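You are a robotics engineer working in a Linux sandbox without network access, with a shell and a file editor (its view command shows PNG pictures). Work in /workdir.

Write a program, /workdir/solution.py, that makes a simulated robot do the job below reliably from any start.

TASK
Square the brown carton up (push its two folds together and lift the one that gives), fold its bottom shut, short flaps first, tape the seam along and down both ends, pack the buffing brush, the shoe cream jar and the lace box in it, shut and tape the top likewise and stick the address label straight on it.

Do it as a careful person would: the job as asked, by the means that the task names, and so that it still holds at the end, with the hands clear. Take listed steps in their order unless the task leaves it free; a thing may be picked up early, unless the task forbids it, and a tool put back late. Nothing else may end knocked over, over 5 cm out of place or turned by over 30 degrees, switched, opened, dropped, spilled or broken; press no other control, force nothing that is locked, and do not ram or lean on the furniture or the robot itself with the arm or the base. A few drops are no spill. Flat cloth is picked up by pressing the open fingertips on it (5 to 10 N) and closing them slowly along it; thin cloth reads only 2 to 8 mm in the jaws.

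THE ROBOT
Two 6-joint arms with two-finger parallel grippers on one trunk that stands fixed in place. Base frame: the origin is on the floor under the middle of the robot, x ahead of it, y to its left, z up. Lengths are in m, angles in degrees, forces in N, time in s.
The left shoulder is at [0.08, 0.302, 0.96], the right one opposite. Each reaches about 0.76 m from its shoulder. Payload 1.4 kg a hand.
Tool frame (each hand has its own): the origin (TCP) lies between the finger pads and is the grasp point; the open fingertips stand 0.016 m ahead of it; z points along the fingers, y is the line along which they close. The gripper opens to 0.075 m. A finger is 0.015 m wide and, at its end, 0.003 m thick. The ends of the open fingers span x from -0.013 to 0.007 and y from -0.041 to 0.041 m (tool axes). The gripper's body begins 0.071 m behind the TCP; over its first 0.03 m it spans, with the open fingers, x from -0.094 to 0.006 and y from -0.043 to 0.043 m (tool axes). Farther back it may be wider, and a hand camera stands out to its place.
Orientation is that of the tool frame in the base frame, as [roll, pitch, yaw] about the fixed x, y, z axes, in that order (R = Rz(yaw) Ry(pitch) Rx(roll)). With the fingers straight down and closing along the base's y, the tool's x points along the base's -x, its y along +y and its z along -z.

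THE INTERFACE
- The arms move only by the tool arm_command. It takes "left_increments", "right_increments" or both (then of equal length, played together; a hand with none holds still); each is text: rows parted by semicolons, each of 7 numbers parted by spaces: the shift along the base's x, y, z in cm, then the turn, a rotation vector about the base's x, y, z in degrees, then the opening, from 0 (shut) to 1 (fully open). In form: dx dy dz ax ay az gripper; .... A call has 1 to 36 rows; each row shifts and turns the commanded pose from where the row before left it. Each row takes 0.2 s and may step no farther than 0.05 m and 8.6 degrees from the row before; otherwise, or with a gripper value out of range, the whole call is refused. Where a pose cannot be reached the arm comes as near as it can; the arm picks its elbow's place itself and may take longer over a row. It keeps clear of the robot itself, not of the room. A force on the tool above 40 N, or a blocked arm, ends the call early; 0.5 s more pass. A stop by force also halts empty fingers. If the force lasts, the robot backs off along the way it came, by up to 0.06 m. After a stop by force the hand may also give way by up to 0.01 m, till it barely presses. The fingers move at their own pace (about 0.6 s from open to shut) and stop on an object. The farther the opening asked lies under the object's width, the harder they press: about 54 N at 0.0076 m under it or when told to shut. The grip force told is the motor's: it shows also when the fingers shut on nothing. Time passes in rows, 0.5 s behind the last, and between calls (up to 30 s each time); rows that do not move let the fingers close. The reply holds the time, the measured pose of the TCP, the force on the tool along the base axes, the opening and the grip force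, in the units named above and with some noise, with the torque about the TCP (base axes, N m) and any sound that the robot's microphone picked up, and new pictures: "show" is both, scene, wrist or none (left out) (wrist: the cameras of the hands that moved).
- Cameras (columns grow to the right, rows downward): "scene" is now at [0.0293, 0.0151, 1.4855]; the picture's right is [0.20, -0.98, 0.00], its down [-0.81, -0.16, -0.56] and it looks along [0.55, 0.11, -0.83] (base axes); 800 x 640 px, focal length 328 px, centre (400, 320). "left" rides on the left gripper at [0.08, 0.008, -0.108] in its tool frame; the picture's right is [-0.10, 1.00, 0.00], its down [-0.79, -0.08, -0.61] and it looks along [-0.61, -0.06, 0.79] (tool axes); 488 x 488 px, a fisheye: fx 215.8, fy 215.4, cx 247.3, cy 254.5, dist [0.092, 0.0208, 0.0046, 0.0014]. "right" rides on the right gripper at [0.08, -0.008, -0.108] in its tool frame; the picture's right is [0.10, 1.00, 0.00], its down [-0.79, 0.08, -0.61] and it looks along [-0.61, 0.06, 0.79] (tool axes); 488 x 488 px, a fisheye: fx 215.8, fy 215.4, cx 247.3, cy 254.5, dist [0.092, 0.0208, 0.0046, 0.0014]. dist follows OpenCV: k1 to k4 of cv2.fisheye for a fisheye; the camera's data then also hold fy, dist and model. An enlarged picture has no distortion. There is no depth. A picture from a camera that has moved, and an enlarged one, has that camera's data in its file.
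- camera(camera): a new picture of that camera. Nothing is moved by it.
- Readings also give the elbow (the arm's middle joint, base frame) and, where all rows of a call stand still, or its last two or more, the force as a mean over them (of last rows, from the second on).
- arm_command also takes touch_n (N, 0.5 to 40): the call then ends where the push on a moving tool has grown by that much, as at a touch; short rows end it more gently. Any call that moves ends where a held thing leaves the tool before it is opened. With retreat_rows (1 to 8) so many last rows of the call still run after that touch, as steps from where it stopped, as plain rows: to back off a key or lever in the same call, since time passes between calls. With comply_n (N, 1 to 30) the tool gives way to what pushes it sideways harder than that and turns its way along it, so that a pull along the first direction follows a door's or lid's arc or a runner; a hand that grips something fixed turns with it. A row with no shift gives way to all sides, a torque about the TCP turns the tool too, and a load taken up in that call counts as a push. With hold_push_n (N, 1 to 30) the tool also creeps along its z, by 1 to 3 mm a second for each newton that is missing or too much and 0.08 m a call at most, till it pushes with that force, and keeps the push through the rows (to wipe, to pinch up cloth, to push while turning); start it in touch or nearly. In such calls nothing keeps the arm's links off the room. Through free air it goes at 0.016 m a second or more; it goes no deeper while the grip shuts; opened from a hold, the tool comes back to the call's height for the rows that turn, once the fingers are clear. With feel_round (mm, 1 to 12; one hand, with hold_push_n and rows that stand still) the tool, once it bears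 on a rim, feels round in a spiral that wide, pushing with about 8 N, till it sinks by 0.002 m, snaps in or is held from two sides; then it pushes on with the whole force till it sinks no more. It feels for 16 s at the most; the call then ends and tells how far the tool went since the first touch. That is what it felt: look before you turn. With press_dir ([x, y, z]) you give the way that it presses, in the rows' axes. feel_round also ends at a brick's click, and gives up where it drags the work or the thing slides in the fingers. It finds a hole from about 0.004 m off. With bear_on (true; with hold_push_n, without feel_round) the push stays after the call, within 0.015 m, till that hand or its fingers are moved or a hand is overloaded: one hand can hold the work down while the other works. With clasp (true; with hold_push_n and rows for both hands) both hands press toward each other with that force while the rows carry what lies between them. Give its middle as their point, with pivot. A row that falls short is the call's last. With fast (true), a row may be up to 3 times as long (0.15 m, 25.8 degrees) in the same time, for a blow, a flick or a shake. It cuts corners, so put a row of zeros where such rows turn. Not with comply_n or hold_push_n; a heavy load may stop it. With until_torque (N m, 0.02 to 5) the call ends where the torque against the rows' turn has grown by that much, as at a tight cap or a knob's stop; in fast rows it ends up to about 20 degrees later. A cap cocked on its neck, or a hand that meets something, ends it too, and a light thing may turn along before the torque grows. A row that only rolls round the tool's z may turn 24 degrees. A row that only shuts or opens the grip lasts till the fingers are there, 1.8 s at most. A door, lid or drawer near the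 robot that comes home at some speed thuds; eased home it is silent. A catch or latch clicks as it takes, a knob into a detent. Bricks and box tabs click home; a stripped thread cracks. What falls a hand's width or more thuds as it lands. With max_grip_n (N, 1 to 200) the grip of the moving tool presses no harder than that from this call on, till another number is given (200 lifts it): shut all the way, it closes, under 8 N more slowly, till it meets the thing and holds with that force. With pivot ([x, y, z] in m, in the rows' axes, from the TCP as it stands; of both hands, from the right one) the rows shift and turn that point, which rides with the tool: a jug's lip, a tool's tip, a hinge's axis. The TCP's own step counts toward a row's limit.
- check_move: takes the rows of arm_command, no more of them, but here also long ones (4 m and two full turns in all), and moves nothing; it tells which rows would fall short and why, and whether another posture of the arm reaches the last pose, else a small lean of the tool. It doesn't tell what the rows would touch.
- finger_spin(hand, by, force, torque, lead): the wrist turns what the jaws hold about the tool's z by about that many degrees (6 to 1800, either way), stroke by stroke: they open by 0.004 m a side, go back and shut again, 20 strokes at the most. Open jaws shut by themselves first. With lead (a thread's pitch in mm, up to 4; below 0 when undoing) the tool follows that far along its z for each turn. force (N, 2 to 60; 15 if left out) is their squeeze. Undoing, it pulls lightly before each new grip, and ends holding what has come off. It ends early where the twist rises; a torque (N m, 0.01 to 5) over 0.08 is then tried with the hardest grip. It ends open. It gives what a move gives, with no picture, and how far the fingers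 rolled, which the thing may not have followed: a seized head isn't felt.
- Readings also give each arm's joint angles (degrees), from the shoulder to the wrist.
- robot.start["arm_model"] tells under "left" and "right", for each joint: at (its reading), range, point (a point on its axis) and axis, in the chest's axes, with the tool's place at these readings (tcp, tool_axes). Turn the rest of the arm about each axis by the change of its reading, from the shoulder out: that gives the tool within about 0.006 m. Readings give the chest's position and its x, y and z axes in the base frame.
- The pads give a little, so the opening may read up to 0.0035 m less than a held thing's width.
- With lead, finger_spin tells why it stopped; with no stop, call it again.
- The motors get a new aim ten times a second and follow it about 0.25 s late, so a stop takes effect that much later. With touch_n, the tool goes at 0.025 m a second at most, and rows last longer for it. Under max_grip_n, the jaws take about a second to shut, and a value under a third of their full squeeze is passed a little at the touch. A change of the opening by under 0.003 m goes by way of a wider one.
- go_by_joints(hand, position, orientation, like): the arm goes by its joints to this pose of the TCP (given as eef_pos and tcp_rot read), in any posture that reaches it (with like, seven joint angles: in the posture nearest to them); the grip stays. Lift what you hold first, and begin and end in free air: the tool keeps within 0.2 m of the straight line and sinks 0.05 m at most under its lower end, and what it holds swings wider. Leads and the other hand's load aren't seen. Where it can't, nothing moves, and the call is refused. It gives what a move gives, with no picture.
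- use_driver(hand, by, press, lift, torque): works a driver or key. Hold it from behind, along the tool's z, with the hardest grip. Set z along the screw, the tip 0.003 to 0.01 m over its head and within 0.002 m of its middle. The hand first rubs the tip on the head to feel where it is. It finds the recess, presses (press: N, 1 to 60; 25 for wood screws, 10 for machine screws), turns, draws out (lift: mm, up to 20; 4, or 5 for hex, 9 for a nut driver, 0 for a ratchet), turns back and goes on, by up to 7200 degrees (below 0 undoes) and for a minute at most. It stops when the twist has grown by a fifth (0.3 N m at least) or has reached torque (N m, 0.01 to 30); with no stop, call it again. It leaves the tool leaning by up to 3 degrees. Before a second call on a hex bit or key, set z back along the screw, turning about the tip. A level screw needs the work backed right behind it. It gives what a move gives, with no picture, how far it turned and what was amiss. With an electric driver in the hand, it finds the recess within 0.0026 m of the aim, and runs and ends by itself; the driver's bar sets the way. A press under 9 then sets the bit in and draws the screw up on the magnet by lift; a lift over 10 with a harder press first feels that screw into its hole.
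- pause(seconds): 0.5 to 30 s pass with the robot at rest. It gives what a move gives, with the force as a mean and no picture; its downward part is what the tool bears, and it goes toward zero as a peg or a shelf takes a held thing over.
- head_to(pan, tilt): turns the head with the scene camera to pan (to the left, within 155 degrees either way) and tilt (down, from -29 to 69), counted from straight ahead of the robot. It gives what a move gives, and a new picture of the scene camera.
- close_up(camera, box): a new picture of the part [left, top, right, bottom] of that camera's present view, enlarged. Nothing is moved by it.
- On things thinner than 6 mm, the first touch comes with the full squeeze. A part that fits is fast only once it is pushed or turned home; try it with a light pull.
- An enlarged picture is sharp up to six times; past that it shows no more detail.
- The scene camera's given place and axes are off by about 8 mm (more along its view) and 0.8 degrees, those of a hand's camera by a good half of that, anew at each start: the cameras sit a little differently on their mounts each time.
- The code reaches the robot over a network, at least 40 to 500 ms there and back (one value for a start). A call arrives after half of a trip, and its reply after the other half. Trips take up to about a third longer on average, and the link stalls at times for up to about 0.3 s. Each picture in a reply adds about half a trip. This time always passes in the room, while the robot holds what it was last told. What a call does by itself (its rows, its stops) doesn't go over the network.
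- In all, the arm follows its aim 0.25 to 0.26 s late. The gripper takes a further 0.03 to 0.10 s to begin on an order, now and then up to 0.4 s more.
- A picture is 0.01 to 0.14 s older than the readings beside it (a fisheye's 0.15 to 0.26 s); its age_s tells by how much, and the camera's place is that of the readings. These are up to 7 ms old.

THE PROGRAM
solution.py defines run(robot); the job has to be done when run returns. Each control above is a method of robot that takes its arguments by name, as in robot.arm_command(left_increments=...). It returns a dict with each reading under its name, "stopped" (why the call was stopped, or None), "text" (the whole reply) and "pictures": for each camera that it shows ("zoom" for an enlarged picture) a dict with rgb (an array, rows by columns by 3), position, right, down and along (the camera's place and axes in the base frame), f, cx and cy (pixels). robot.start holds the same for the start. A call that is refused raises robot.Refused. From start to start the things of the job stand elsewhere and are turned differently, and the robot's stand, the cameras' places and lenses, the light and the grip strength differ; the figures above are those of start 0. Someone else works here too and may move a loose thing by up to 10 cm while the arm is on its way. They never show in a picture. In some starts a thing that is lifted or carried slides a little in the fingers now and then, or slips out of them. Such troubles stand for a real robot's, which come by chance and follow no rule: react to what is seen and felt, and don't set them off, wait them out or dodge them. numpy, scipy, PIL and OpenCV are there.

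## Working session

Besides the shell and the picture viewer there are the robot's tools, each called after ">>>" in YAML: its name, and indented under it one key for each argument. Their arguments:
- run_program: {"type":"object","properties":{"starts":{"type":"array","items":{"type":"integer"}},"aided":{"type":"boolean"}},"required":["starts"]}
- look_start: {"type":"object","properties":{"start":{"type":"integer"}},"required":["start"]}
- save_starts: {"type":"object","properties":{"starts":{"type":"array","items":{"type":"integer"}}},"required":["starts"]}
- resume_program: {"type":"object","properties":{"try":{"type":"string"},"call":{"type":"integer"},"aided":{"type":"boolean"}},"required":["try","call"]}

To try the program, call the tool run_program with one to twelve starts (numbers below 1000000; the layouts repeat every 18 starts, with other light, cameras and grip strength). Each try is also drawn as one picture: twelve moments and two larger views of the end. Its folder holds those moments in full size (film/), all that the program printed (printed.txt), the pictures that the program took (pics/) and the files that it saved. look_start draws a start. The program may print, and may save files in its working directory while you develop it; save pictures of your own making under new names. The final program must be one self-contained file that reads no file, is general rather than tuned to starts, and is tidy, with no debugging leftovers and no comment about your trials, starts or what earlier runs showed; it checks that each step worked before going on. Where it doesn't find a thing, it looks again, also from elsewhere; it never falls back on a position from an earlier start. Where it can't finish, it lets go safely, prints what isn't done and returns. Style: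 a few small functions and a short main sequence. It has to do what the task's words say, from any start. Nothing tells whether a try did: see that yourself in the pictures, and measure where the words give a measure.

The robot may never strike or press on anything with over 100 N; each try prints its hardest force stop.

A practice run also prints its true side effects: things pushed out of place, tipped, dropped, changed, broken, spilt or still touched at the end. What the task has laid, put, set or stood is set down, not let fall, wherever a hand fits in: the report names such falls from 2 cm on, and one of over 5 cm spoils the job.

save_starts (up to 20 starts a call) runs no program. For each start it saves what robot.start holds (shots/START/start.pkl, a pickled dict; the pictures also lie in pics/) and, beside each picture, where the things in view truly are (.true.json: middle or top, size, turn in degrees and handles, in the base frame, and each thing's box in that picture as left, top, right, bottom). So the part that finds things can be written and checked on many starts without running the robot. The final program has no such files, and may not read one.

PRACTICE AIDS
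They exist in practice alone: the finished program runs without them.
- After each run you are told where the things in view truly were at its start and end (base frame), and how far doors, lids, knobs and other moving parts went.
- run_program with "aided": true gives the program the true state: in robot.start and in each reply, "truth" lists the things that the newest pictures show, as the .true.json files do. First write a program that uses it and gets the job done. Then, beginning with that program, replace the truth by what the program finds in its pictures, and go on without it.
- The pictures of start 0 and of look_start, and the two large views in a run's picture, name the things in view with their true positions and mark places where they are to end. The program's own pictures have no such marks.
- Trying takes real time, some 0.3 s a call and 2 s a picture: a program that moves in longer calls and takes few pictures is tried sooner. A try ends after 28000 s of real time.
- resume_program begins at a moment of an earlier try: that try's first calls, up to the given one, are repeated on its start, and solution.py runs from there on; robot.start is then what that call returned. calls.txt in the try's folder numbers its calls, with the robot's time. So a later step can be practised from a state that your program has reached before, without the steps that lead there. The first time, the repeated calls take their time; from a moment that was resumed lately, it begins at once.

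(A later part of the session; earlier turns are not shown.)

```bash
cd /workdir; cat src/50_carton.py
```

```text
# ---------------------------------------------------------------- squaring up and turning over

WALL_RISE = 0.15        # from the hinge of the flat carton's right wall to its fold
AIRBORNE = 0.03         # how high the carton is lifted while it is tipped
LEAVING = (1, 0.004, 0.013), (1, 0.04, 0.035)       # how far up and out the hands go after a tip


def see_flat(job):
    """The flat carton's place, with its printed panel on the right."""
    flat = job.find(FLAT)
    view = job.sight(flat.at(), 0.25).view
    band = np.array(list(product(np.linspace(-0.012, 0.012, 7), np.linspace(0.06, 0.16, 40), [0.012])))
    pixels = [np.int32(np.clip(view.project(flat.placed(band * (1, side, 1))), 0, vec(*view.size) - 1))
              for side in (-1, 1)]
    right, left = (np.subtract(*np.percentile(view.rgb[v, u, 0], (60, 10))) for u, v in map(np.transpose, pixels))
    return flat._replace(yaw=wrap(flat.yaw + 180 * (left > right)))


def drag_flat(job):
    """Brings the flat carton to its spot, in strokes of both hands."""
    bot, goal = job.bot, job.flat_spot
    for _ in range(12):
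        flat = see_flat(job)
        if flat.near(goal, 0.012, 4):
            return flat
        turn, move = np.clip(goal.yaw - flat.yaw, -25, 25), goal.at() - flat.at()
        middle = Place(min(flat.x, 0.47), flat.y, -turn / 2, 0.012)

        def pose(hand, t, up, press=0, pull=0):
            start = middle.at(y=0.1 * SIDE[hand])
            path = [flat.at() + move * s + rot(Z, turn * s) @ (start - flat.at()) for s in (0, t, 1)]
            return to(path[1] + Z * up, rot(Z, turn * (t - 0.5)) @ aim(-90 * SIDE[hand], 70), 1,
                      pull * unit(path[2] - path[0]) - Z * press, at=TIP)

        bot.travel(*(pose(hand, 0, 0.07) for hand in SIDE))
        bot.together(pose, (0, 0.01))
        bot.settle()
        bot.together(pose, (0, 0), (0, 0, 4), (0.1, 0, 4, 1.5), (1, 0, 4, 1.5), (1, 0), speed=0.06,
                     spin=20)
        bot.together(pose, (1, 0.07))
        bot.travel(READY, READY)
    raise Failed('the flat carton cannot be brought to its spot')


def lifting(carton, p, push=None):
    """The right hand's outer fingertip at p."""
    return to(p, carton.axes @ rot(X, 20) @ DOWN, 1, push, at=TIP, finger=-1)


def take_folds(bot, carton, angle, height):
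    """Sets a finger against each outer fold of the carton, whose right wall has risen so far.

    A flat carton gives easily only if the right fingertip is at the height of its upper layer.
    """
    left, right, along = bot.left, bot.right, carton.axes[:, 1]
    out = 0.122 + 0.075 * cos(angle) + 0.0036 * sin(angle)
    held = carton.at(-0.01, out)
    lifted = carton.at(-0.01, -out, max(WALL_RISE * sin(angle) - 0.008, 0))
    bot.travel(to(held + Z * 0.1, carton.axes @ HOLDING_FOLD, 0, at=TIP),
               lifting(carton, lifted + Z * 0.07))
    bot.go(to(held + Z * 0.025), to(lifted + Z * 0.02))
    bot.settle()
    bot.go(to(held - Z * 0.005), to(lifted - Z * 0.012 * (angle == 0)), speed=0.04)
    require(left.now()[2] < TABLE + 0.012, 'the left hand does not get down beside the carton')
    lifted[2] = right.now()[2] + height * (angle == 0)
    bot.go(to(left.now(), push=-Z * 6), to(lifted), speed=0.05)
    for _ in range(3):
        bot.settle('right', tries=3, within=0.0008)
        bot.go(right=to(lifted + along * 0.05), speed=0.03)
        if angle or norm(left.now() - right.now()) > 0.36:
            return
        lifted[2] -= 0.0015
        bot.go(right=[to(lifted + Z * 0.005), to(lifted - Z * 0.002), to(lifted)], speed=0.05)
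    raise Failed('the fingers do not catch the folds')


def crack(bot, along):
    """Pushes the two folds together and lifts the right one, which then gives."""
    left, right, start = bot.left, bot.right, bot.right.now()
    for force in (14, 24):
        bot.go(to(left.now(), push=-Z * 6 - along * 0.75 * force),
               to(right.now(), push=along * force))
        span = norm(left.now() - right.now())
        bot.go(right=to(right.now() + Z * 0.055 + along * 0.008), speed=0.03)
        if 0.32 < norm(left.now() - right.now()) < span - 0.004:
            return True
    bot.go(to(push=-Z * 6 - along * 6), to(start, push=along * 8), speed=0.05)
    return False


def swing(bot, carton):
    """Raises the lifted wall upright, and well beyond so that it stays."""
    left, right, along = bot.left, bot.right, carton.axes[:, 1]
    start = np.degrees(np.arcsin(min((right.now()[2] - TABLE - 0.0045) / WALL_RISE, 1)))

    def out(angle):
        return sin(angle) * Z - cos(angle) * along

    def arc(angle):
        inwards = np.interp(angle, (27, 40, 55, 70, 90), (14, 8, 6, 4, 2))
        return lifting(carton, hinge + WALL_RISE * out(angle),
                       3 * out(angle + 90) - inwards * out(angle))

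    hinge = right.now() - WALL_RISE * out(start)
    bot.go(to(push=-Z * 6 - along * 8), arc(start), speed=0.05)
    bot.go(to(push=-Z * 6 - along * 4), [arc(angle) for angle in np.linspace(start, 90, 7)[1:]],
           speed=0.06)
    bot.go(right=to(right.p - Z * 0.024, push=along * 1.5 - Z * 4), speed=0.04)
    bot.go([to(left.now() + along * 0.02 + Z * 0.06, push=FREE), to(left.now() + along * 0.1 + Z * 0.19)],
           speed=0.1)
    top = right.now()
    beyond = [to(top + WALL_RISE * (out(angle) - Z) - along * back, push=-Z * 3) for angle, back in (
        (105, 0), (120, 0), (130, 0.025), (145, 0.06), (130, 0.06), (115, 0.06), (100, 0.06))]
    bot.go(right=beyond[:4], speed=0.06)
    bot.pause(6)
    bot.go(right=beyond[4:], speed=0.06)
    bot.go(right=to(right.p + Z * 0.05 - along * 0.03, push=FREE), speed=0.06)
    bot.go(right=to(right.p - along * 0.1))


def square_up(job):
    bot = job.bot
    bot.travel(READY, READY)
    angle = 90 + job.see_carton()[1][0] if job.carton else 0
    if angle < 10:
        angle, job.carton = 0, drag_flat(job)
    take_folds(bot, job.carton, angle, job.fold_height)
    if angle < 20 and not crack(bot, job.carton.axes[:, 1]):
        job.fold_height += 0.0015
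        raise Failed('the carton does not open')
    swing(bot, job.carton)
    bot.travel(READY, READY)
    job.carton = Place(*job.carton.at(y=0.05 * cos(angle))[:2], job.carton.yaw)
    require(abs(job.see_carton()[1][0]) < 14, 'the carton does not stay square')
    del job.places[FLAT]


def tipping(job, goal):
    """The least room for the hands when they tip the carton to the goal, and their poses.

    The lower fingertips press harder, so that the carton's weight turns it the same way as the hands.
    """
    start, turns = job.carton._replace(z=0), job.turns

    def pose(hand, t, up=0, out=0, clasp=0, down=0, style=None):
        s, place, angle = SIDE[hand], start.towards(goal, t), 90 * (turns + t)
        dip, inwards = style or best[hand][1]
        R, z = place.axes @ rot(Y, 90 * t), rot(Z, -s * inwards) @ X
        tool, lower = R @ rot(Y, dip) @ frame(z, np.cross(z, s * Z)), Y * s * 0.014
        height = abs(cos(angle)) * HALF_WIDTH + max(sin(angle) * OPEN_END, -sin(angle) * SHUT_END)
        p = place.at(z=height + up) + R @ vec(-0.01 * turns, s * (HALF_LENGTH + 0.003 + out), 0)
        return to(p + tool @ lower, tool, 0.9, -s * clasp * R[:, 1] - Z * down, at=TIP + lower)

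    marks = (0, 0.04, 0.05), (0,), (0.4, AIRBORNE), (0.7, AIRBORNE), (1, AIRBORNE), *LEAVING
    best = {hand: max((job.ease(hand, [pose(hand, *mark, style=style) for mark in marks]), style)
                      for style in product(range(15, 55, 5), (35, 45, 55))) for hand in SIDE}
    return min(best.values())[0], pose, goal


def easiest_tipping(job, spot):
    goals = (spot._replace(y=spot.y + aside, yaw=spot.yaw + turn)
             for aside, turn in product((0, 0.015, -0.012), (0, -4)))
    return max((tipping(job, goal) for goal in goals), key=lambda t: min(t[0], 7))


def see_tipped(job, goal):
    """Finds out if the carton has turned: its outline is much the same then, but lies elsewhere."""
    seen, before = [], job.turns
    for job.turns, job.folds in ((before, job.folds), (before + 1, [0, 0, 0, 0])):
        job.carton = goal._replace(z=HINGES[job.turns])
        with suppress(Failed):
            job.see_carton()
            seen.append((norm(goal.own(job.carton.at())[:2]), job.turns, job.carton, job.folds))
    require(seen, 'the carton does not look as it should')
    _, job.turns, job.carton, job.folds = min(seen)
    require(job.turns > before, 'the carton has not turned')


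def tip_over(job, turns):
    """Clasps the carton by its ends and tips it away from the robot by a quarter turn."""
    bot, spot = job.bot, job.packing_spot if turns == 3 else job.turning_spot
    job.see_carton()
    if job.turns == turns:
        return
    ease, pose, goal = easiest_tipping(job, spot)
    if ease < 5 and not job.carton.near(job.turning_spot, 0.012, 3):
        slide(job, job.turning_spot)
        ease, pose, goal = easiest_tipping(job, spot)
    bot.travel(*(pose(hand, 0, 0.04, 0.05) for hand in SIDE))
    bot.together(pose, (0, 0, 0.025))
    bot.settle()
    bot.together(pose, (0,), (0, 0, 0, 10), speed=0.04)
    require(abs(norm(bot.left.now() - bot.right.now()) - 2 * HALF_LENGTH) < 0.028,
            'the hands do not have the carton between them')
    with tolerance(job):
        bot.together(pose, *((t, AIRBORNE, 0, 10) for t in np.linspace(0, 1, 10)), speed=0.1, spin=30)
        bot.together(pose, (1, -0.003, 0, 10), (1, -0.003, 0, 10, 2), speed=0.04)
        bot.together(pose, (1,), *LEAVING, speed=0.06)
        bot.travel(READY, READY)
    see_tipped(job, goal)


def slide(job, goal):
    """Clasps the lying or shut carton by its ends and slides it to the goal."""
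    bot = job.bot
    job.see_carton()
    start, goal = job.carton, goal._replace(z=job.carton.z)
    x, z = (-0.05, -0.05) if job.turns % 2 else (0, 0.07)

    def pose(hand, t, out=0, clasp=0, back=0, style=None):
        s, place = SIDE[hand], start.towards(goal, t)
        inwards, dip = style or styles[hand]
        R = place.axes @ aim(-s * inwards, dip)
        return to(place.at(x, s * (HALF_LENGTH + out), z) - R[:, 2] * back, R, 0,
                  -s * clasp * place.axes[:, 1], at=TIP)

    marks = (0, 0.02, 0, 0.08), (0,), (0.5,), (1,), (1, 0.02, 0, 0.08)
    styles = {hand: max(product((30, 40, 50, 60), repeat=2), key=lambda style: job.ease(
        hand, [pose(hand, *mark, style=style) for mark in marks])) for hand in SIDE}
    bot.together(pose, (0, 0.02, 0, 0.08), (0, 0.02))
    bot.settle()
    bot.together(pose, (0,), (0, 0, 5), speed=0.04)
    bot.together(pose, *((t, 0, 5) for t in np.linspace(0, 1, 5)), speed=0.08, spin=20)
    job.carton = goal
    bot.together(pose, (1,), (1, 0.02), (1, 0.02, 0, 0.08), speed=0.1)
    bot.travel(READY, READY)
    job.see_carton()
    require(job.carton.near(goal, 0.03, 10), 'the carton has not come along')


# ---------------------------------------------------------------- folding the flaps

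TAPING_SPOT = Place(0.45, -0.11, 42)
RIGHT_AWAY = vec(0.35, -0.33, 1)
NEAR, FAR = -1, 1


def on_short_flap(lid, hand, fold, press=0, down=0, off=0, radius=0.052):
    """The hand's shut fingertips on the short flap of its side, which is folded in so far."""
    s = SIDE[hand]
    up, out = vec(0, -s * sin(fold), cos(fold)), vec(0, s * cos(fold), sin(fold))
    dip = np.interp(fold, (0, 60, 120), (35, 55, 72))
    return to(lid.placed(vec(0, s * SHORT_HINGE, -0.004) + up * radius + out * (0.005 + off)),
              lid.axes @ aim(-90 * s, dip), 0, -press * lid.axes @ out - Z * down, at=TIP)


def on_long_flap(lid, flap, fold, radius, along, off=0):
    return lid.placed(X * flap * LONG_HINGE + rot(Y, -flap * fold) @ vec(flap * (0.004 + off), along, radius))


def pinching(lid, hand, flap, fold=0, back=0, grip=None, push=FREE):
    """The hand's fingers either side of a long flap, near the end on that hand's side."""
    R = lid.axes @ rot(Y, -flap * fold) @ aim(-90 * SIDE[hand], 47)
    p = on_long_flap(lid, flap, fold, 0.058, 0.068 * SIDE[hand], -0.004)
    return to(p - R[:, 2] * back, R, grip, push, at=TCP)


def crease_short_flap(job, hand):
    """Folds a short flap in for the first time, while the other hand backs the carton."""
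    job.see_carton()
    bot, lid, s = job.bot, job.carton, SIDE[hand]

    def pose(who, fold, press=0, down=0, off=0):
        if who == hand:
            return on_short_flap(lid, hand, fold, press, down, off)
        return to(lid.at(0, -s * (SHORT_HINGE + 0.004 + off), -0.03), lid.axes @ aim(90 * s, 48), 0,
                  s * press * max(cos(fold), 0) * lid.axes[:, 1], at=TIP)

    bot.together(pose, (0, 0, 0, 0.04), (0, 0, 0, 0.012), spin=70)
    bot.settle()
    bot.together(pose, (0,), (5, 5.5, 2), (15, 5.5, 2), (30, 3, 2.5), (45, 2, 2), (60, 1, 2),
                 (75, 0, 2), (90, 0, 2), (100, 0, 2), speed=0.05)
    require(norm(bot.arms[hand].lag()) < 0.025, f'the {hand} short flap does not fold')
    bot.together(pose, (90,), (70,), (50,), (30, 0, 0, 0.04), speed=0.12)
    job.folds[2 + (s > 0)] = 60


def set_short_flap(job, hand):
    """Bends a short flap deep into the carton and holds it there, so that it then stays level."""
    job.see_carton()
    bot, lid, helper = job.bot, job.carton, OTHER[hand]
    outwards = SIDE[hand] * lid.axes[:, 1]

    def pose(who, fold, press=0, radius=0.052, off=0):
        if who == hand:
            return on_short_flap(lid, hand, fold, press, 0, off, radius)
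        return pinching(lid, helper, NEAR, push=outwards * press * cos(fold) - Z * 2)

    bot.go(**{hand: [pose(hand, 30, off=0.06), pose(hand, 45, off=0.01)],
              helper: [pinching(lid, helper, NEAR, 0, 0.08, 0.45), pinching(lid, helper, NEAR)]},
           spin=70)
    bot.settle()
    bot.move(helper, to(grip=0))
    bot.together(pose, (60, 1), (75, 2), (90, 2), (105, 2), (120, 2), (132, 2, 0.055),
                 (141, 3, 0.057), speed=0.05)
    require(norm(bot.arms[hand].lag()) < 0.025, f'the {hand} short flap does not bend in')
    bot.pause(25)
    bot.together(pose, (130,), (110,), (90,), (60,), (40, 0, 0.052, 0.04), speed=0.12)
    bot.move(helper, to(grip=0.45, push=FREE))
    bot.move(helper, pinching(lid, helper, NEAR, 0, 0.09))
    job.folds[2 + (hand == 'left')] = 85


def take_long_flap(job, flap):
    bot, lid, fold = job.bot, job.carton, job.folds[flap == FAR]
    bot.go([pinching(lid, 'left', flap, fold, 0.08, 0.45), pinching(lid, 'left', flap, fold)],
           spin=70)
    bot.settle('left')
    bot.go(to(grip=0))


def crease_long_flap(job, flap, down):
    """Bends the long flap that the left hand pinches inwards, and lets it go."""
    bot, lid = job.bot, job.carton
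    bot.go([pinching(lid, 'left', flap, fold, push=-Z * down) for fold in (0, 15, 30, 42)], spin=20)
    bot.go(pinching(lid, 'left', flap, 21), spin=30)
    bot.go(to(grip=0.4))
    bot.go(pinching(lid, 'left', flap, 21, 0.08), speed=0.1)
    job.folds[flap == FAR] = 19
    job.see_carton()


def bring_to_taping(job):
    """Draws the carton by its near long flap to where it is taped, and creases that flap."""
    bot = job.bot
    job.see_carton()
    start, goal = job.carton, TAPING_SPOT._replace(z=job.carton.z)
    bot.go(right=to(RIGHT_AWAY, aim(20, 60), 0, at=TIP), spin=70)
    take_long_flap(job, NEAR)
    bot.go([pinching(start.towards(goal, t), 'left', NEAR) for t in (0.33, 0.66, 1)], speed=0.08,
           spin=20)
    bot.settle('left')
    job.carton = goal
    crease_long_flap(job, NEAR, 7)
    require(job.carton.near(goal, 0.025, 10), 'the carton has not come along')


def shut_long_flaps(job):
    """Presses both long flaps down; the left hand then keeps them shut."""
    bot, folds, fresh = job.bot, (30, 45, 60, 75, 90), job.folds[1] == 0

    def need(fold):
        return np.interp(fold, (18, 45, 60, 90), (0, 5, 6.3, 8)) * (1 if fresh else fold / 90)

    def pressing(fold, press=0, off=0, back=0):
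        lid = job.carton
        return to(on_long_flap(lid, NEAR, fold, 0.058, -0.08 - back, off), lid.axes @ aim(0, 55), 0,
                  lid.axes @ rot(Y, fold) @ X * press, at=TIP)

    def hooking(fold, press=0, off=0, along=0.045):
        lid = job.carton
        return to(on_long_flap(lid, FAR, fold, 0.06, along, off), lid.axes @ aim(-90, 52), 0.44,
                  -lid.axes @ rot(Y, -fold) @ X * press, at=TIP, finger=1)

    job.see_carton()
    if fresh:
        take_long_flap(job, FAR)
    elif not job.carton.near(TAPING_SPOT, 0.03, 10):
        slide(job, TAPING_SPOT)
    bot.go(right=[to(RIGHT_AWAY, aim(20, 60), 0, at=TIP), pressing(15, 0, 0.04, 0.08),
                  pressing(15, 0, 0.012)], spin=70)
    bot.settle('right')
    backing = [to(push=-job.carton.axes[:, 0] * 0.7 * need(fold) * cos(fold)) for fold in folds]
    job.folds[0] = 90
    bot.go(backing if fresh else None,
           [*(pressing(fold, need(fold)) for fold in folds), pressing(90, 11)], speed=0.05)
    require(job.carton.own(bot.right.now())[2] < 0.02, 'the near long flap does not shut')
    if fresh:
        crease_long_flap(job, FAR, 4)
    bot.go([hooking(15, 0, 0.012, 0.15), hooking(15, 0, 0.012)], spin=70)
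    bot.settle('left')
    job.folds = [90] * 4
    bot.go([hooking(fold, need(fold)) for fold in folds], speed=0.05)
    bot.go(to(at=TIP, push=-Z * 14))
    require(job.carton.own(bot.left.now())[2] < 0.02, 'the far long flap does not shut')
    bot.go(right=[pressing(90), pressing(90, 0, 0.08), to(RIGHT_AWAY, DOWN, 1, at=TCP)], spin=70)
```

```bash
cd /workdir; cat src/00_geometry.py src/20_cameras.py src/30_find.py
```

```text
"""Squares up, tapes, packs and labels a shipping carton with two arms.

Lengths are in m, angles in degrees and forces in N, all in the base frame unless said otherwise.
"""
from collections import namedtuple
from contextlib import contextmanager, suppress
from dataclasses import dataclass
from itertools import product

import cv2
import numpy as np
from scipy.optimize import least_squares
from scipy.spatial.transform import Rotation

X, Y, Z = np.eye(3)
TABLE = 0.74
SIDE = {'left': 1, 'right': -1}
OTHER = {'left': 'right', 'right': 'left'}


class Failed(Exception):
    """A step did not have the effect that it should have."""


def require(condition, complaint):
    if not condition:
        raise Failed(complaint)


# ---------------------------------------------------------------- geometry

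def vec(*values):
    return np.array(values, float)


def norm(v):
    return np.linalg.norm(v, axis=-1)


def unit(v):
    return v / norm(v)


def sin(degrees):
    return np.sin(np.radians(degrees))


def cos(degrees):
    return np.cos(np.radians(degrees))


def bearing(v):
    return np.degrees(np.arctan2(v[1], v[0]))


def wrap(degrees, period=360):
    return (degrees + period / 2) % period - period / 2


def mix(a, b, t):
    return a + (b - a) * t


def skew(v):
    return np.array([[0, -v[2], v[1]], [v[2], 0, -v[0]], [-v[1], v[0], 0]])


def rot(axis, degrees):
    """The rotation about a unit axis."""
    K = skew(axis)
    return np.eye(3) + sin(degrees) * K + (1 - cos(degrees)) * K @ K


def from_rotvec(degrees):
    return Rotation.from_rotvec(degrees, degrees=True).as_matrix()


def turn_between(start, end):
    return Rotation.from_matrix(end @ start.T).as_rotvec(degrees=True)


def frame(z, x):
    """The axes with this z and with x as near the given one as can be."""
    z = unit(z)
    x = unit(x - z * (x @ z))
    return np.column_stack([x, skew(z) @ x, z])


def aim(azimuth, dip, roll=0):
    """Tool axes that point to the azimuth and dip below level, the camera underneath at roll 0."""
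    return rot(Z, azimuth) @ rot(Y, dip) @ rot(X, roll) @ frame(X, -Z)


DOWN = aim(0, 90)


# ---------------------------------------------------------------- the cameras

POSTURES = [(56, 35, 104, -10, 138, -96), (25, 3, 124, 7, 127, -99), (-6, 1, 126, 6, 57, -59),
            (-19, 27, 93, 65, 17, -92), (28, 31, 61, 74, 81, -63), (24, 4, 99, 65, 95, -34),
            (53, 56, 49, 61, 148, 23), (42, 28, 79, 62, 99, 106), (40, 13, 121, 3, 128, 95),
            (14, 22, 142, -57, 72, 62), (22, 29, 108, 2, 54, 102), (13, 0, 118, 40, 46, 98),
            (-30, 14, 136, 28, 19, 77), (21, 45, 76, 46, 30, 31)]
FINGERS_IN_PICTURE = np.array([(170, 205), (200, 205), (205, 345), (300, 345), (300, 205),
                               (340, 205), (430, 300), (430, 488), (70, 488), (70, 300)])


class View:
    """A picture with its camera's place and lens."""

    def __init__(self, picture, position=None, axes=None):
        self.picture, self.rgb, self.f = picture, picture['rgb'], picture['f']
        self.size = self.rgb.shape[1::-1]
        self.position = np.array(picture['position']) if position is None else position
        given = np.column_stack([picture[axis] for axis in ('right', 'down', 'along')])
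        self.axes = given if axes is None else axes
        self.centre = vec(picture['cx'], picture['cy']) - 0.5
        self.scale = vec(self.f, picture.get('fy', self.f))
        self.fisheye = [*picture['dist'][::-1], 1] if 'dist' in picture else None

    def carried(self, old, new):
        """The view with the hand that carries the camera at a new pose in place of the old."""
        turn = new[1] @ old[1].T
        return View(self.picture, new[0] + turn @ (self.position - old[0]), turn @ self.axes)

    def mounted(self, error):
        """The view corrected by a shift and a turn of the camera on its mount."""
        return View(self.picture, self.position + self.axes @ error[:3],
                    self.axes @ from_rotvec(error[3:6]))

    def project(self, points):
        d = (points - self.position) @ self.axes
        if self.fisheye is None:
            return self.centre + self.scale * d[..., :2] / d[..., 2:]
        r = norm(d[..., :2])[..., None] + 1e-12
        angle = np.arctan2(r, d[..., 2:])
        angle = angle * np.polyval(self.fisheye, angle ** 2)
        return self.centre + self.scale * angle * d[..., :2] / r

    def rays(self, pixels):
        """Unit directions of pixels, in the camera's axes."""
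        d = (pixels - self.centre) / self.scale
        r = norm(d)[..., None] + 1e-9
        angle = np.arctan(r)
        if self.fisheye is not None:
            grid = np.linspace(0, 1.4, 400)
            angle = np.interp(r, grid * np.polyval(self.fisheye, grid ** 2), grid)
        return np.concatenate([np.sin(angle) * d / r, np.cos(angle)], -1)


def features(view):
    grey = cv2.cvtColor(view.rgb, cv2.COLOR_RGB2GRAY)
    mask = None
    if view.fisheye is not None:
        mask = cv2.circle(np.zeros_like(grey), tuple(map(int, view.centre)), 262, 255, -1)
        cv2.fillPoly(mask, [FINGERS_IN_PICTURE], 0)
    sift = cv2.SIFT_create(1300, contrastThreshold=0.015, enable_precise_upscale=True)
    points, looks = sift.detectAndCompute(grey, mask)
    return view.rays(np.array([p.pt for p in points])), np.sqrt(looks / looks.sum(1)[:, None])


def ray_miss(baseline, a, b):
    """The angle in radians by which two rays fail to meet."""
    na, nb = np.cross(baseline, a), np.cross(baseline, b)
    return (na * b).sum(-1) / np.sqrt((na ** 2).sum(-1) + (nb ** 2).sum(-1) + 1e-12)


def shared_features(views):
    """Rows of two view numbers and the two rays to a feature that both views show."""
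    found, rows = [features(view) for view in views], []
    for i, j in zip(*np.tril_indices(len(views), -1)):
        baseline = views[j].position - views[i].position
        likeness = found[i][1] @ found[j][1].T
        own, best = np.arange(len(likeness)), likeness.argmax(1)
        first, mutual = likeness[own, best], likeness.argmax(0)[best] == own
        likeness[own, best] = 0
        clear = mutual & (1 - first < 0.64 * (1 - likeness.max(1)))
        a, b = found[i][0][clear], found[j][0][best[clear]]
        near = abs(ray_miss(baseline, a @ views[i].axes.T, b @ views[j].axes.T)) < 0.2
        a, b = a[near], b[near]
        if len(a) < 12 or norm(baseline) < 0.02:
            continue
        _, good = cv2.findEssentialMat(a[:, :2] / a[:, 2:], b[:, :2] / b[:, 2:], np.eye(3),
                                       cv2.RANSAC, 0.999, 0.006)
        if good is not None and good.sum() >= 12:
            kept = np.flatnonzero(good)
            rows += [(i, j, *a[k], *b[k]) for k in kept[::1 + len(kept) // 60]]
    require(len(rows) > 300, 'the cameras see too little in common')
    return np.array(rows)


def camera_errors(shots):
    """The errors of mounts and joint readings that make all pictures agree, and the points seen.

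    A shot is a camera's name, the joint readings of its arm and its view.
    """
    rows = shared_features([view for _, _, view in shots])
    i, j = rows[:, :2].astype(int).T
    of_hand = [0.004] * 3 + [0.4] * 3 + [0.5, 0.5, 0.5, 3, 3, 4, 0.012, 0.012, 0.006]
    spread = np.r_[[0.008] * 3, [0.8] * 3, of_hand, of_hand]
    read = [None if q is None else tool_pose(camera, q) for camera, q, _ in shots]

    def named(x):
        return dict(zip(('scene', *SIDE), np.split(x * spread, [6, 21])))

    def rays(x):
        errors, views = named(x), []
        for (camera, q, view), pose in zip(shots, read):
            if q is not None:
                p, R = tool_pose(camera, q + errors[camera][6:12])
                view = view.carried(pose, (p + errors[camera][12:], R))
            views.append(view.mounted(errors[camera]))
        places, axes = np.array([v.position for v in views]), np.array([v.axes for v in views])
        return (places[j] - places[i], np.einsum('nij,nj->ni', axes[i], rows[:, 2:5]),
                np.einsum('nij,nj->ni', axes[j], rows[:, 5:]), places[i])

    def misfit(x, scale):
        miss = ray_miss(*rays(x)[:3]) / scale
        return np.r_[0.5 * np.sign(miss) * np.sqrt(np.log1p(miss ** 2)), x]

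    x = np.zeros(len(spread))
    for scale in (0.05, 0.015, 0.005, 0.0025):
        x = least_squares(misfit, x, args=(scale,), max_nfev=8, ftol=1e-4).x
    baseline, a, b, origin = rays(x)
    miss, normal = abs(ray_miss(baseline, a, b)), np.cross(a, b)
    require(np.median(miss) < 0.005, 'the pictures do not agree')
    depth = (np.cross(baseline, b) * normal).sum(1) / ((normal ** 2).sum(1) + 1e-12)
    return named(x), (origin + a * depth[:, None])[(miss < 0.004) & (norm(normal) > 0.25)]


def calibrate(bot):
    """Finds the errors of cameras and arms from pictures of the table. Gives the points seen."""
    bot.travel(READY, READY)
    bot.travel(ASIDE, ASIDE)
    bot.overview = View(bot.robot.head_to(pan=0, tilt=57)['pictures']['scene'])
    views = [bot.overview, bot.look(vec(0.75, -0.04, 0.85), 0.22),
             *(bot.look(vec(0.48, y, TABLE), 0.22) for y in (-0.15, 0.2))]
    shots = [('scene', None, View(view.picture)) for view in views]
    for hand, arm in bot.arms.items():
        bot.travel(**{hand: READY})
        for posture in POSTURES:
            bot.travel(**{hand: vec(*posture)})
            bot.pause(0.5)
            shots.append((hand, arm.read_q, View(bot.robot.camera(camera=hand)['pictures'][hand])))
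        bot.travel(**{hand: READY})
        bot.travel(**{hand: ASIDE})
    errors, points = camera_errors(shots)
    correct(bot, errors)
    return points


def correct(bot, errors):
    """Adds errors of the mounts, and for the hands of their arms' readings, to those known."""
    for camera, error in errors.items():
        bot.mounts[camera] = bot.mounts[camera] + error[:6]
    for hand, arm in bot.arms.items():
        arm.error = arm.error + errors[hand][6:]
        arm.read(bot.reply)
        arm.p, arm.R, arm.q = arm.now(), arm.true_R, arm.true_q



# ---------------------------------------------------------------- finding things

def block(length, width, low, high, x=0, y=0):
    return np.array(list(product(x + length * vec(-0.5, 0, 0.5), y + width * vec(-0.5, 0, 0.5),
                                 (low, high))))


def disc(radius, low, high, x=0, y=0):
    return np.array([(x + radius * cos(a), y + radius * sin(a), z)
                     for a in range(0, 360, 15) for z in (low, high)])


class Place(namedtuple('Place', 'x y yaw z', defaults=[0])):
    """Level axes on the table, or z above it."""

    @property
    def axes(self):
        return rot(Z, self.yaw)

    def placed(self, points):
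        return vec(self.x, self.y, TABLE + self.z) + points @ self.axes.T

    def at(self, x=0, y=0, z=0):
        return self.placed(vec(x, y, z))

    def own(self, points):
        return (points - self.at()) @ self.axes

    def towards(self, other, t):
        return Place(*mix(vec(*self), vec(*other), t))

    def near(self, other, distance, degrees):
        return norm(self.own(other.at())[:2]) < distance and abs(self.yaw - other.yaw) < degrees


@dataclass(eq=False)
class Thing:
    name: str
    colour: str
    period: int         # it looks the same after a turn by so much
    parts: list         # convex, and all of that colour
    bulk: list          # blocks that hold all of it
    ground: str = 'table'       # the colour round the parts


FLAT = Thing('flat carton', 'card', 180, [block(0.254, 0.366, 0.004, 0.0125)],
             [block(0.254, 0.37, 0, 0.0125)])
BRUSH = Thing('buffing brush', 'card', 180, [block(0.117, 0.039, 0.018, 0.033)],
              [block(0.12, 0.042, 0, 0.034)])
JAR = Thing('shoe cream jar', 'lid', 10, [disc(0.0255, 0.028, 0.041)],
            [block(0.048, 0.048, 0, 0.041)])
LACES = Thing('lace box', 'yellow', 180, [block(0.085, 0.045, 0, 0.024)],
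              [block(0.085, 0.045, 0, 0.024)])
LABEL = Thing('address label', 'white', 180, [block(0.114, 0.076, 0.075, 0.075)],
              [block(0.118, 0.12, 0, 0.075, 0.026), block(0.114, 0.076, 0.07, 0.075)], 'grey')
GUN = Thing('tape gun', 'red', 360, [disc(0.0365, 0.0555, 0.0555, 0.037, 0.0095),
                                     block(0.128, 0.019, 0.014, 0.044, -0.086, -0.018)],
            [block(0.108, 0.108, 0, 0.058, 0.037, 0.0085), block(0.13, 0.024, 0, 0.046, -0.087, -0.018),
             block(0.08, 0.06, 0, 0.058, 0.115, -0.035)])

HALF_LENGTH, HALF_WIDTH = 0.1136, 0.0785        # of the carton's outside
LONG_HINGE, SHORT_HINGE, FLAP = 0.0765, 0.1117, 0.0765
OPEN_END, SHUT_END = 0.127, 0.055               # how far these are from the walls' middle
SPRUNG = 53                                     # the fold of a long flap that was shut and let go
HINGES = 0, 0.1765, 0, 0.1025                   # how high the upper ones are after each tip


def lying(far_end, lean):
    """The carton on its side, open towards the robot, its short walls leaning to the left."""
    body = block(OPEN_END + far_end, 2 * HALF_LENGTH, 0, 2 * HALF_WIDTH, (far_end - OPEN_END) / 2)
    return [body + np.outer(body[:, 2], vec(0, sin(lean), cos(lean) - 1)) - Y * HALF_WIDTH * sin(lean)]


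def standing(hinge, *folds):
    """The standing carton with its near, far, right and left upper flap folded in so far."""
    parts = [block(2 * HALF_WIDTH, 2 * HALF_LENGTH, 0, hinge + 0.002)]
    for fold, turn in zip(folds, (0, 180, 90, 270)):
        out, half = (SHORT_HINGE, LONG_HINGE) if turn % 180 else (LONG_HINGE, SHORT_HINGE)
        flap = block(0.004, 2 * half, 0, FLAP) @ rot(Y, fold).T + vec(-out, 0, hinge)
        parts.append(flap @ rot(Z, turn).T)
    return parts


def table_blue(view):
    r, g, b = cv2.split(np.float32(view.rgb))
    bluish = (b > 1.15 * r) & (b > 1.02 * g) & (g > 1.05 * r) & (g > 40)
    require(bluish.sum() > 500, 'the table is not in view')
    return np.median(view.rgb[bluish], 0)


def filled(outlines, shape):
    mask = np.zeros(shape, np.uint8)
    for outline in outlines:
        cv2.fillConvexPoly(mask, cv2.convexHull(np.int32(outline * 16)), 1, shift=4)
    return mask


def climb(score, start, steps, rounds=5):
    """Goes uphill from the start, one number or two at a time, in ever shorter steps."""
    x, best = vec(*start), score(vec(*start))
    single = np.diag(steps)[np.flatnonzero(steps)]
    moves = [*single, *(a + s * b for i, a in enumerate(single[:3]) for b in single[:i]
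                        for s in (1, -1))]
    for scale in 0.5 ** np.arange(rounds):
        better = True
        while better:
            better = False
            for move, sign in product(moves, (scale, -scale)):
                while (value := score(x + sign * move)) > best:
                    x, best, better = x + sign * move, value, True
    return x


class Sight:
    """The colours in a view, with the table's blue as the measure of the light."""

    def __init__(self, view, blue=None):
        self.view = view
        blue = table_blue(view) if blue is None else blue
        rgb = cv2.GaussianBlur(view.rgb, (0, 0), 0.8)
        balanced = np.float32(rgb * vec(0.8, 1, 1.2) / blue)
        hue, sat, value = cv2.split(cv2.cvtColor(balanced, cv2.COLOR_RGB2HSV))
        hue = wrap(hue - 60) + 60
        table = (hue > 170) & (sat > 0.12) & (value > 0.4) & (rgb.min(2) < 225)
        white = (sat < 0.25) & (value > 1.4) & ~table
        card = (hue > 22) & (hue < 48) & (sat > 0.2) & (sat < 0.6) & (value > 0.25)
        tape = (hue > 20) & (hue < 42) & (sat > 0.58)
        red = (abs(hue) < 11) & (sat > 0.35)
        masks = dict(table=table, white=white, card=card, tape=tape, red=red, carton=card | tape,
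                     grey=(sat < 0.25) & ~white & ~table,
                     lid=(hue > 9) & (hue < 26) & (sat > 0.17),
                     yellow=(hue > 39) & (hue < 70) & (sat > 0.2) | white)
        self.masks = {name: np.float32(mask) for name, mask in masks.items()}

    def table_top(self):
        """A mask of the table top with all that is on it."""
        blue = cv2.erode(np.uint8(self.masks['table']), np.ones((7, 7)))
        patches = cv2.connectedComponents(blue)[1]
        sizes = np.bincount(patches[patches > 0], minlength=2)
        large = np.argwhere((sizes > 0.1 * sizes.max())[patches])[:, ::-1]
        require(len(large), 'the table is not in view')
        return np.float32(cv2.dilate(filled([large], blue.shape), np.ones((7, 7))))

    def from_above(self, image, height, cell=0.004):
        """An image redrawn as the plan of a level plane, and the place of each cell."""
        x, y = np.meshgrid(np.arange(0.1, 0.9, cell), np.arange(-0.75, 0.75, cell), indexing='ij')
        points = np.dstack([x, y, np.full_like(x, TABLE + height)])
        pixels = np.float32(self.view.project(points))
        pixels[(points - self.view.position) @ self.view.axes[:, 2] < 0.02] = -1
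        return cv2.remap(image, pixels, None, cv2.INTER_LINEAR), points

    def table_edges(self):
        """The x of the table's near edge and the y of its right and its left edge."""
        plan, points = self.from_above(self.table_top(), 0)
        x, y = points[plan > 0.5][:, :2].T
        beside = y[abs(x - 0.48) < 0.02]
        return x[abs(y) < 0.2].min() + 0.008, beside.min(), beside.max()

    def search(self, thing, around=None, cell=0.004):
        """Where the thing's outline best matches a patch of its colour that stands alone."""
        evidence = self.masks[thing.colour] * self.table_top() - 0.8 * self.masks[thing.ground]
        plan, points = self.from_above(evidence, np.mean([p[:, 2].max() for p in thing.parts]), cell)
        likely = 1 if around is None else norm(around.own(points)[..., :2]) < 0.2
        reach = int(norm(np.vstack(thing.parts)[:, :2]).max() / cell) + 6
        found = []
        for yaw in range(-thing.period // 2, thing.period // 2, 10):
            if around and abs(wrap(yaw - around.yaw, thing.period)) > 60:
                continue
            outlines = [(part @ rot(Z, yaw).T)[:, 1::-1] / cell + reach for part in thing.parts]
            inside = filled(outlines, (2 * reach + 1,) * 2)
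            rim = cv2.dilate(inside, np.ones((9, 9))) - cv2.dilate(inside, np.ones((3, 3)))
            kernel = inside / inside.sum() - 0.7 * rim / rim.sum()
            score = likely * cv2.filter2D(plan, -1, kernel, borderType=cv2.BORDER_CONSTANT)
            found.append((score.max(), Place(*points.reshape(-1, 3)[score.argmax(), :2], yaw)))
        return max(found)[1]

    def covered(self, image, parts):
        """The sum of an image over the outline of convex parts, and that outline's area."""
        outlines = [self.view.project(part) for part in parts]
        corners = np.vstack(outlines)
        low, high = np.int32(np.clip([corners.min(0), corners.max(0) + 2], 0, self.view.size))
        patch = image[low[1]:high[1], low[0]:high[0]]
        if not patch.size:
            return 0, 1
        mask = filled([outline - low for outline in outlines], patch.shape)
        area = cv2.countNonZero(mask)
        return cv2.mean(patch, mask)[0] * area, max(area, 1)

    def share(self, colour, parts):
        return np.divide(*self.covered(self.masks[colour], parts))

    def spill(self, colour, parts):
        """The share of a colour in a band round the outline of the parts."""
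        middle = np.vstack(parts).mean(0)
        outer, inner = (self.covered(self.masks[colour], [mix(middle, part, scale) for part in parts])
                        for scale in (1.3, 1.08))
        return (outer[0] - inner[0]) / max(outer[1] - inner[1], 1)

    def fit(self, colour, shape, starts, steps, spread=np.inf):
        """The numbers for which a shape covers most of its colour and least of the table."""
        evidence = self.masks[colour] - 0.2 - 0.6 * self.masks['table']
        weight = 0.004 * self.covered(evidence, shape(vec(*starts[0])))[1]

        def score(x, start):
            stray = np.sum(((x - start) / spread) ** 2) if abs(x[2] - start[2]) < 25 else np.inf
            return self.covered(evidence, shape(x))[0] - weight * stray

        tops = [climb(lambda x: score(x, start), start, steps) for start in starts]
        return max(tops, key=lambda x: score(x, x))

    def locate(self, thing, around=None):
        """The thing's place, or None if it doesn't show."""
        def shape(x):
            return [Place(*x).placed(part) for part in thing.parts]

        x = self.fit(thing.colour, shape, [self.search(thing, around)[:3]], (0.006, 0.006, 4))
        if self.share(thing.colour, shape(x)) < 0.65 or self.share('table', shape(x)) > 0.1:
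            return None
        return Place(x[0], x[1], wrap(x[2], thing.period))
```

```bash
cd /workdir; for s in 6 13; do echo "#### $s"; awk '/== 12 /{f=1} /== 13 /{f=0} f' runs/080_start$s/log.txt | grep -n -A200 'roll 75 16 e36 N0' | grep -v '\. roll:' | cut -c1-170 | head -48; done
```

```text
#### 6
114:[360 t590]     roll 75 16 e36 N0.0 at 5 81 23 steer [ 1.4 -0.5  0. ] rips 12 
116-[361 t591]     roll 75 16 e36 N1.8 at 2 82 16 steer [ 1.5 -0.5  0. ] rips 12 
118-[362 t592]     roll 75 16 e36 N1.8 at 2 82 15 steer [ 1.5 -0.5  0. ] rips 12 
121-[364 t593]     roll 75 16 e36 N3.2 at 3 81 16 steer [ 1.5 -0.5  0. ] rips 12 
122-[364 t593]   touched -4 -1 3 pitch 0.4 now 3 81 16 
125-[366 t595]     roll 75 16 e36 N5.5 at 3 81 18 steer [ 1.5 -0.5  0. ] rips 13 
127-[367 t596]     roll 84 16 e36 N5.5 at 2 87 18 steer [ 1.5 -0.5  0. ] rips 13 
130-[369 t598]     roll 93 16 e36 N5.5 at 3 97 18 steer [ 1.5 -0.5  0. ] rips 13 
132-[370 t598]     roll 102 16 e36 N5.5 at 2 105 18 steer [ 1.4 -0.5  0. ] rips 14 RIP
133-[371 t601]       . fly:1576 r 354 -23 911 lag 2 -2 -2 g22
134-[372 t602]       . fly:1577 r 355 -25 909 lag 1 -0 -1 g22
135-[373 t602]       . lay_tape:1662 l 480 -70 934 lag -5 9 -13 g0 off 105/20
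137-[374 t603]     roll 126 -8 e36 N0.0 at 1 130 -8 steer [-0.4 -0.   0.2] rips 14 
139-[375 t604]     roll 126 -8 e36 N1.8 at 3 132 -9 steer [-1.2 -0.   0.5] rips 14 
141-[376 t605]     roll 126 -8 e36 N1.8 at -4 127 -9 steer [-0.2  0.   0.1] rips 14 
143-[377 t605]     roll 126 -8 e36 N3.2 at -4 127 -9 steer [ 0.7 -0.  -0.4] rips 14 
144-[377 t605]   touched 1 3 3 pitch 0.4 now -4 127 -9 
146-[378 t606]     roll 126 -8 e36 N4.5 at -4 127 -9 steer [ 1.5  0.  -0.8] rips 14 
148-[379 t607]     roll 126 -17 e36 N4.5 at -3 126 -16 steer [ 1.5  0.  -1.4] rips 14 
150-[380 t608]     roll 126 -27 e36 N4.5 at -3 126 -28 steer [ 1.5  0.  -1.5] rips 14 
152-[381 t609]     roll 126 -36 e36 N4.5 at -3 126 -37 steer [ 1.5  0.  -1.5] rips 14 
154-[382 t610]     roll 126 -46 e36 N4.5 at -3 126 -46 steer [ 1.5  0.  -1.5] rips 14 
156-[383 t611]     roll 126 -55 e36 N4.5 at -3 126 -55 steer [ 1.5  0.  -1.5] rips 14 
157-[384 t612]       . fly:1576 r 357 -30 865 lag 3 1 2 g22
158-[385 t613]       . fly:1577 r 361 -27 867 lag 0 -2 -0 g22
159-[386 t614]       . fly:1576 r 361 -27 867 lag -0 -2 -0 g22
160-[387 t614]       . fly:1577 r 361 -28 868 lag -1 -2 -2 g22
161-[388 t618]       . cut_tape:1673 l 423 248 969 lag -3 2 1 g0
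162-[389 t623]       . fly:1576 r 326 -1 979 lag 3 2 -3 g22
163-[390 t623]       . fly:1577 r 328 -0 980 lag 1 1 -3 g22
164-[391 t626]   >> ['heard: snap']
165-[391 t626]       . cut_tape:1680 r 595 -257 997 lag 3 4 -0 g22
166-[392 t630]       . tape:1698 r 417 -402 914 lag 3 2 -4 g22
167-[393 t632]       . put:1047 r 488 -434 788 lag 2 4 -1 g22
168-[394 t633]       . put:1048 r 489 -432 787 lag 1 2 0 g22
169-[395 t634]       . put:1051 r 486 -429 765 lag 4 -1 0 g22
170-[396 t635]       . release:1040 r 485 -429 765 lag 4 -0 0 g48
171-[397 t636]       . release:1041 r 485 -429 764 lag 4 -0 1 g48
172-[398 t638]       . put:1054 r 487 -430 858 lag 2 1 4 g48
173-[398 t638]   put (495 -480 -105)
174-[399 t642]       . tape:1700 l 313 336 962 lag -4 1 -0 g0 | r 288 -333 978 lag 2 1 -2 g48
175-[400 t642]   carton (453 -115 47) [90. 90. 90. 90.] 0.97 0.013 spill 0.02 true (452 -114 47) z866 tilt 90 Kb:90 fb:90 lb:90 lw:88 rb:91 rw:88
#### 13
113:[321 t595]     roll 75 16 e36 N0.0 at 1 78 17 steer [0.  0.5 0. ] rips 13 
115-[322 t596]     roll 75 16 e36 N1.8 at 1 78 17 steer [0.4 0.  0. ] rips 13 
117-[323 t597]     roll 75 16 e36 N1.8 at 1 77 17 steer [ 0.6 -0.2  0. ] rips 13 
119-[324 t598]     roll 75 16 e36 N3.2 at 1 77 17 steer [ 0.8 -0.5  0. ] rips 13 
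120-[324 t598]   touched -6 -3 -2 pitch 0.7 now 1 77 17 
122-[325 t599]     roll 75 16 e36 N5.5 at 1 78 18 steer [ 1.1 -0.5  0. ] rips 13 
124-[326 t600]     roll 84 16 e36 N5.5 at -0 82 17 steer [ 0.6 -0.   0. ] rips 14 RIP
126-[327 t601]     roll 93 16 e36 N5.5 at -2 89 17 steer [0.2 0.5 0. ] rips 14 
128-[328 t603]     roll 102 16 e36 N5.5 at -1 99 18 steer [-0.1  0.9  0. ] rips 15 RIP
129-[329 t605]       . fly:1576 r 353 -33 909 lag -0 3 -0 g22
130-[330 t606]       . fly:1577 r 353 -31 907 lag -0 1 2 g22
131-[331 t607]       . lay_tape:1662 l 475 -69 929 lag -1 5 -8 g0 off 100/19
133-[332 t608]     roll 126 -8 e36 N0.0 at 1 129 -10 steer [-0.7 -0.   0.5] rips 15 
135-[333 t609]     roll 126 -8 e36 N1.8 at 2 131 -12 steer [-1.5 -0.   0.5] rips 15 
137-[334 t610]     roll 126 -8 e36 N1.8 at -4 127 -12 steer [-0.7 -0.   0.5] rips 15 
140-[336 t612]     roll 126 -8 e36 N3.2 at -4 127 -12 steer [ 0.4 -0.   0.5] rips 16 
141-[336 t612]   touched -2 0 -2 pitch 0.7 now -4 127 -12 
144-[338 t614]     roll 126 -8 e36 N4.5 at -3 126 -11 steer [ 1.5 -0.   0.4] rips 16 
146-[339 t615]     roll 126 -17 e36 N4.5 at 1 125 -14 steer [ 1.5  0.  -0.1] rips 16 
148-[340 t616]     roll 126 -27 e36 N4.5 at 1 125 -24 steer [ 1.5  0.  -0.5] rips 17 RIP
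150-[341 t617]     roll 126 -36 e36 N4.5 at 0 125 -35 steer [ 1.5  0.  -0.6] rips 17 
152-[342 t618]     roll 126 -46 e36 N4.5 at 1 126 -45 steer [ 1.3  0.  -0.5] rips 18 RIP
154-[343 t619]     roll 126 -55 e36 N4.5 at 1 126 -54 steer [ 1.2  0.  -0.6] rips 18 
155-[344 t620]       . fly:1576 r 357 -39 864 lag 1 4 3 g22
156-[345 t622]       . fly:1577 r 359 -37 865 lag -1 3 1 g22
157-[346 t622]       . fly:1576 r 359 -37 865 lag -1 3 1 g22
158-[347 t623]       . fly:1577 r 358 -33 867 lag 1 -1 -0 g22
159-[348 t627]       . cut_tape:1673 l 421 252 965 lag -1 -2 5 g0
160-[349 t632]   >> ['heard: snap']
161-[349 t632]       . fly:1576 r 326 -1 980 lag -1 -3 -3 g22
162-[350 t633]       . fly:1577 r 326 -2 979 lag -0 -3 -3 g22
163-[351 t636]       . cut_tape:1680 r 605 -254 995 lag -5 2 2 g22
164-[352 t640]       . tape:1698 r 423 -399 911 lag -3 -1 -1 g22
165-[353 t642]       . put:1047 r 494 -427 788 lag -4 -3 -1 g22
166-[354 t644]       . put:1048 r 493 -431 788 lag -3 1 -1 g22
167-[355 t645]       . put:1051 r 487 -430 765 lag 3 0 -0 g22
168-[356 t646]       . release:1040 r 489 -430 764 lag 1 0 1 g48
169-[357 t647]       . release:1041 r 489 -430 764 lag 1 1 1 g48
170-[358 t649]       . put:1054 r 490 -432 856 lag 0 2 6 g48
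171-[358 t649]   put (495 -480 -105)
172-[359 t653]       . tape:1700 l 309 332 954 lag -1 -0 3 g0 | r 314 -331 967 lag -2 1 3 g48
173-[360 t653]   carton (455 -118 48) [90. 90. 90. 90.] 0.97 0.011 spill 0.03 true (455 -114 48) z866 tilt 90 Kb:90 fb:90 lb:92 lw:88 rb:90 rw:88
```

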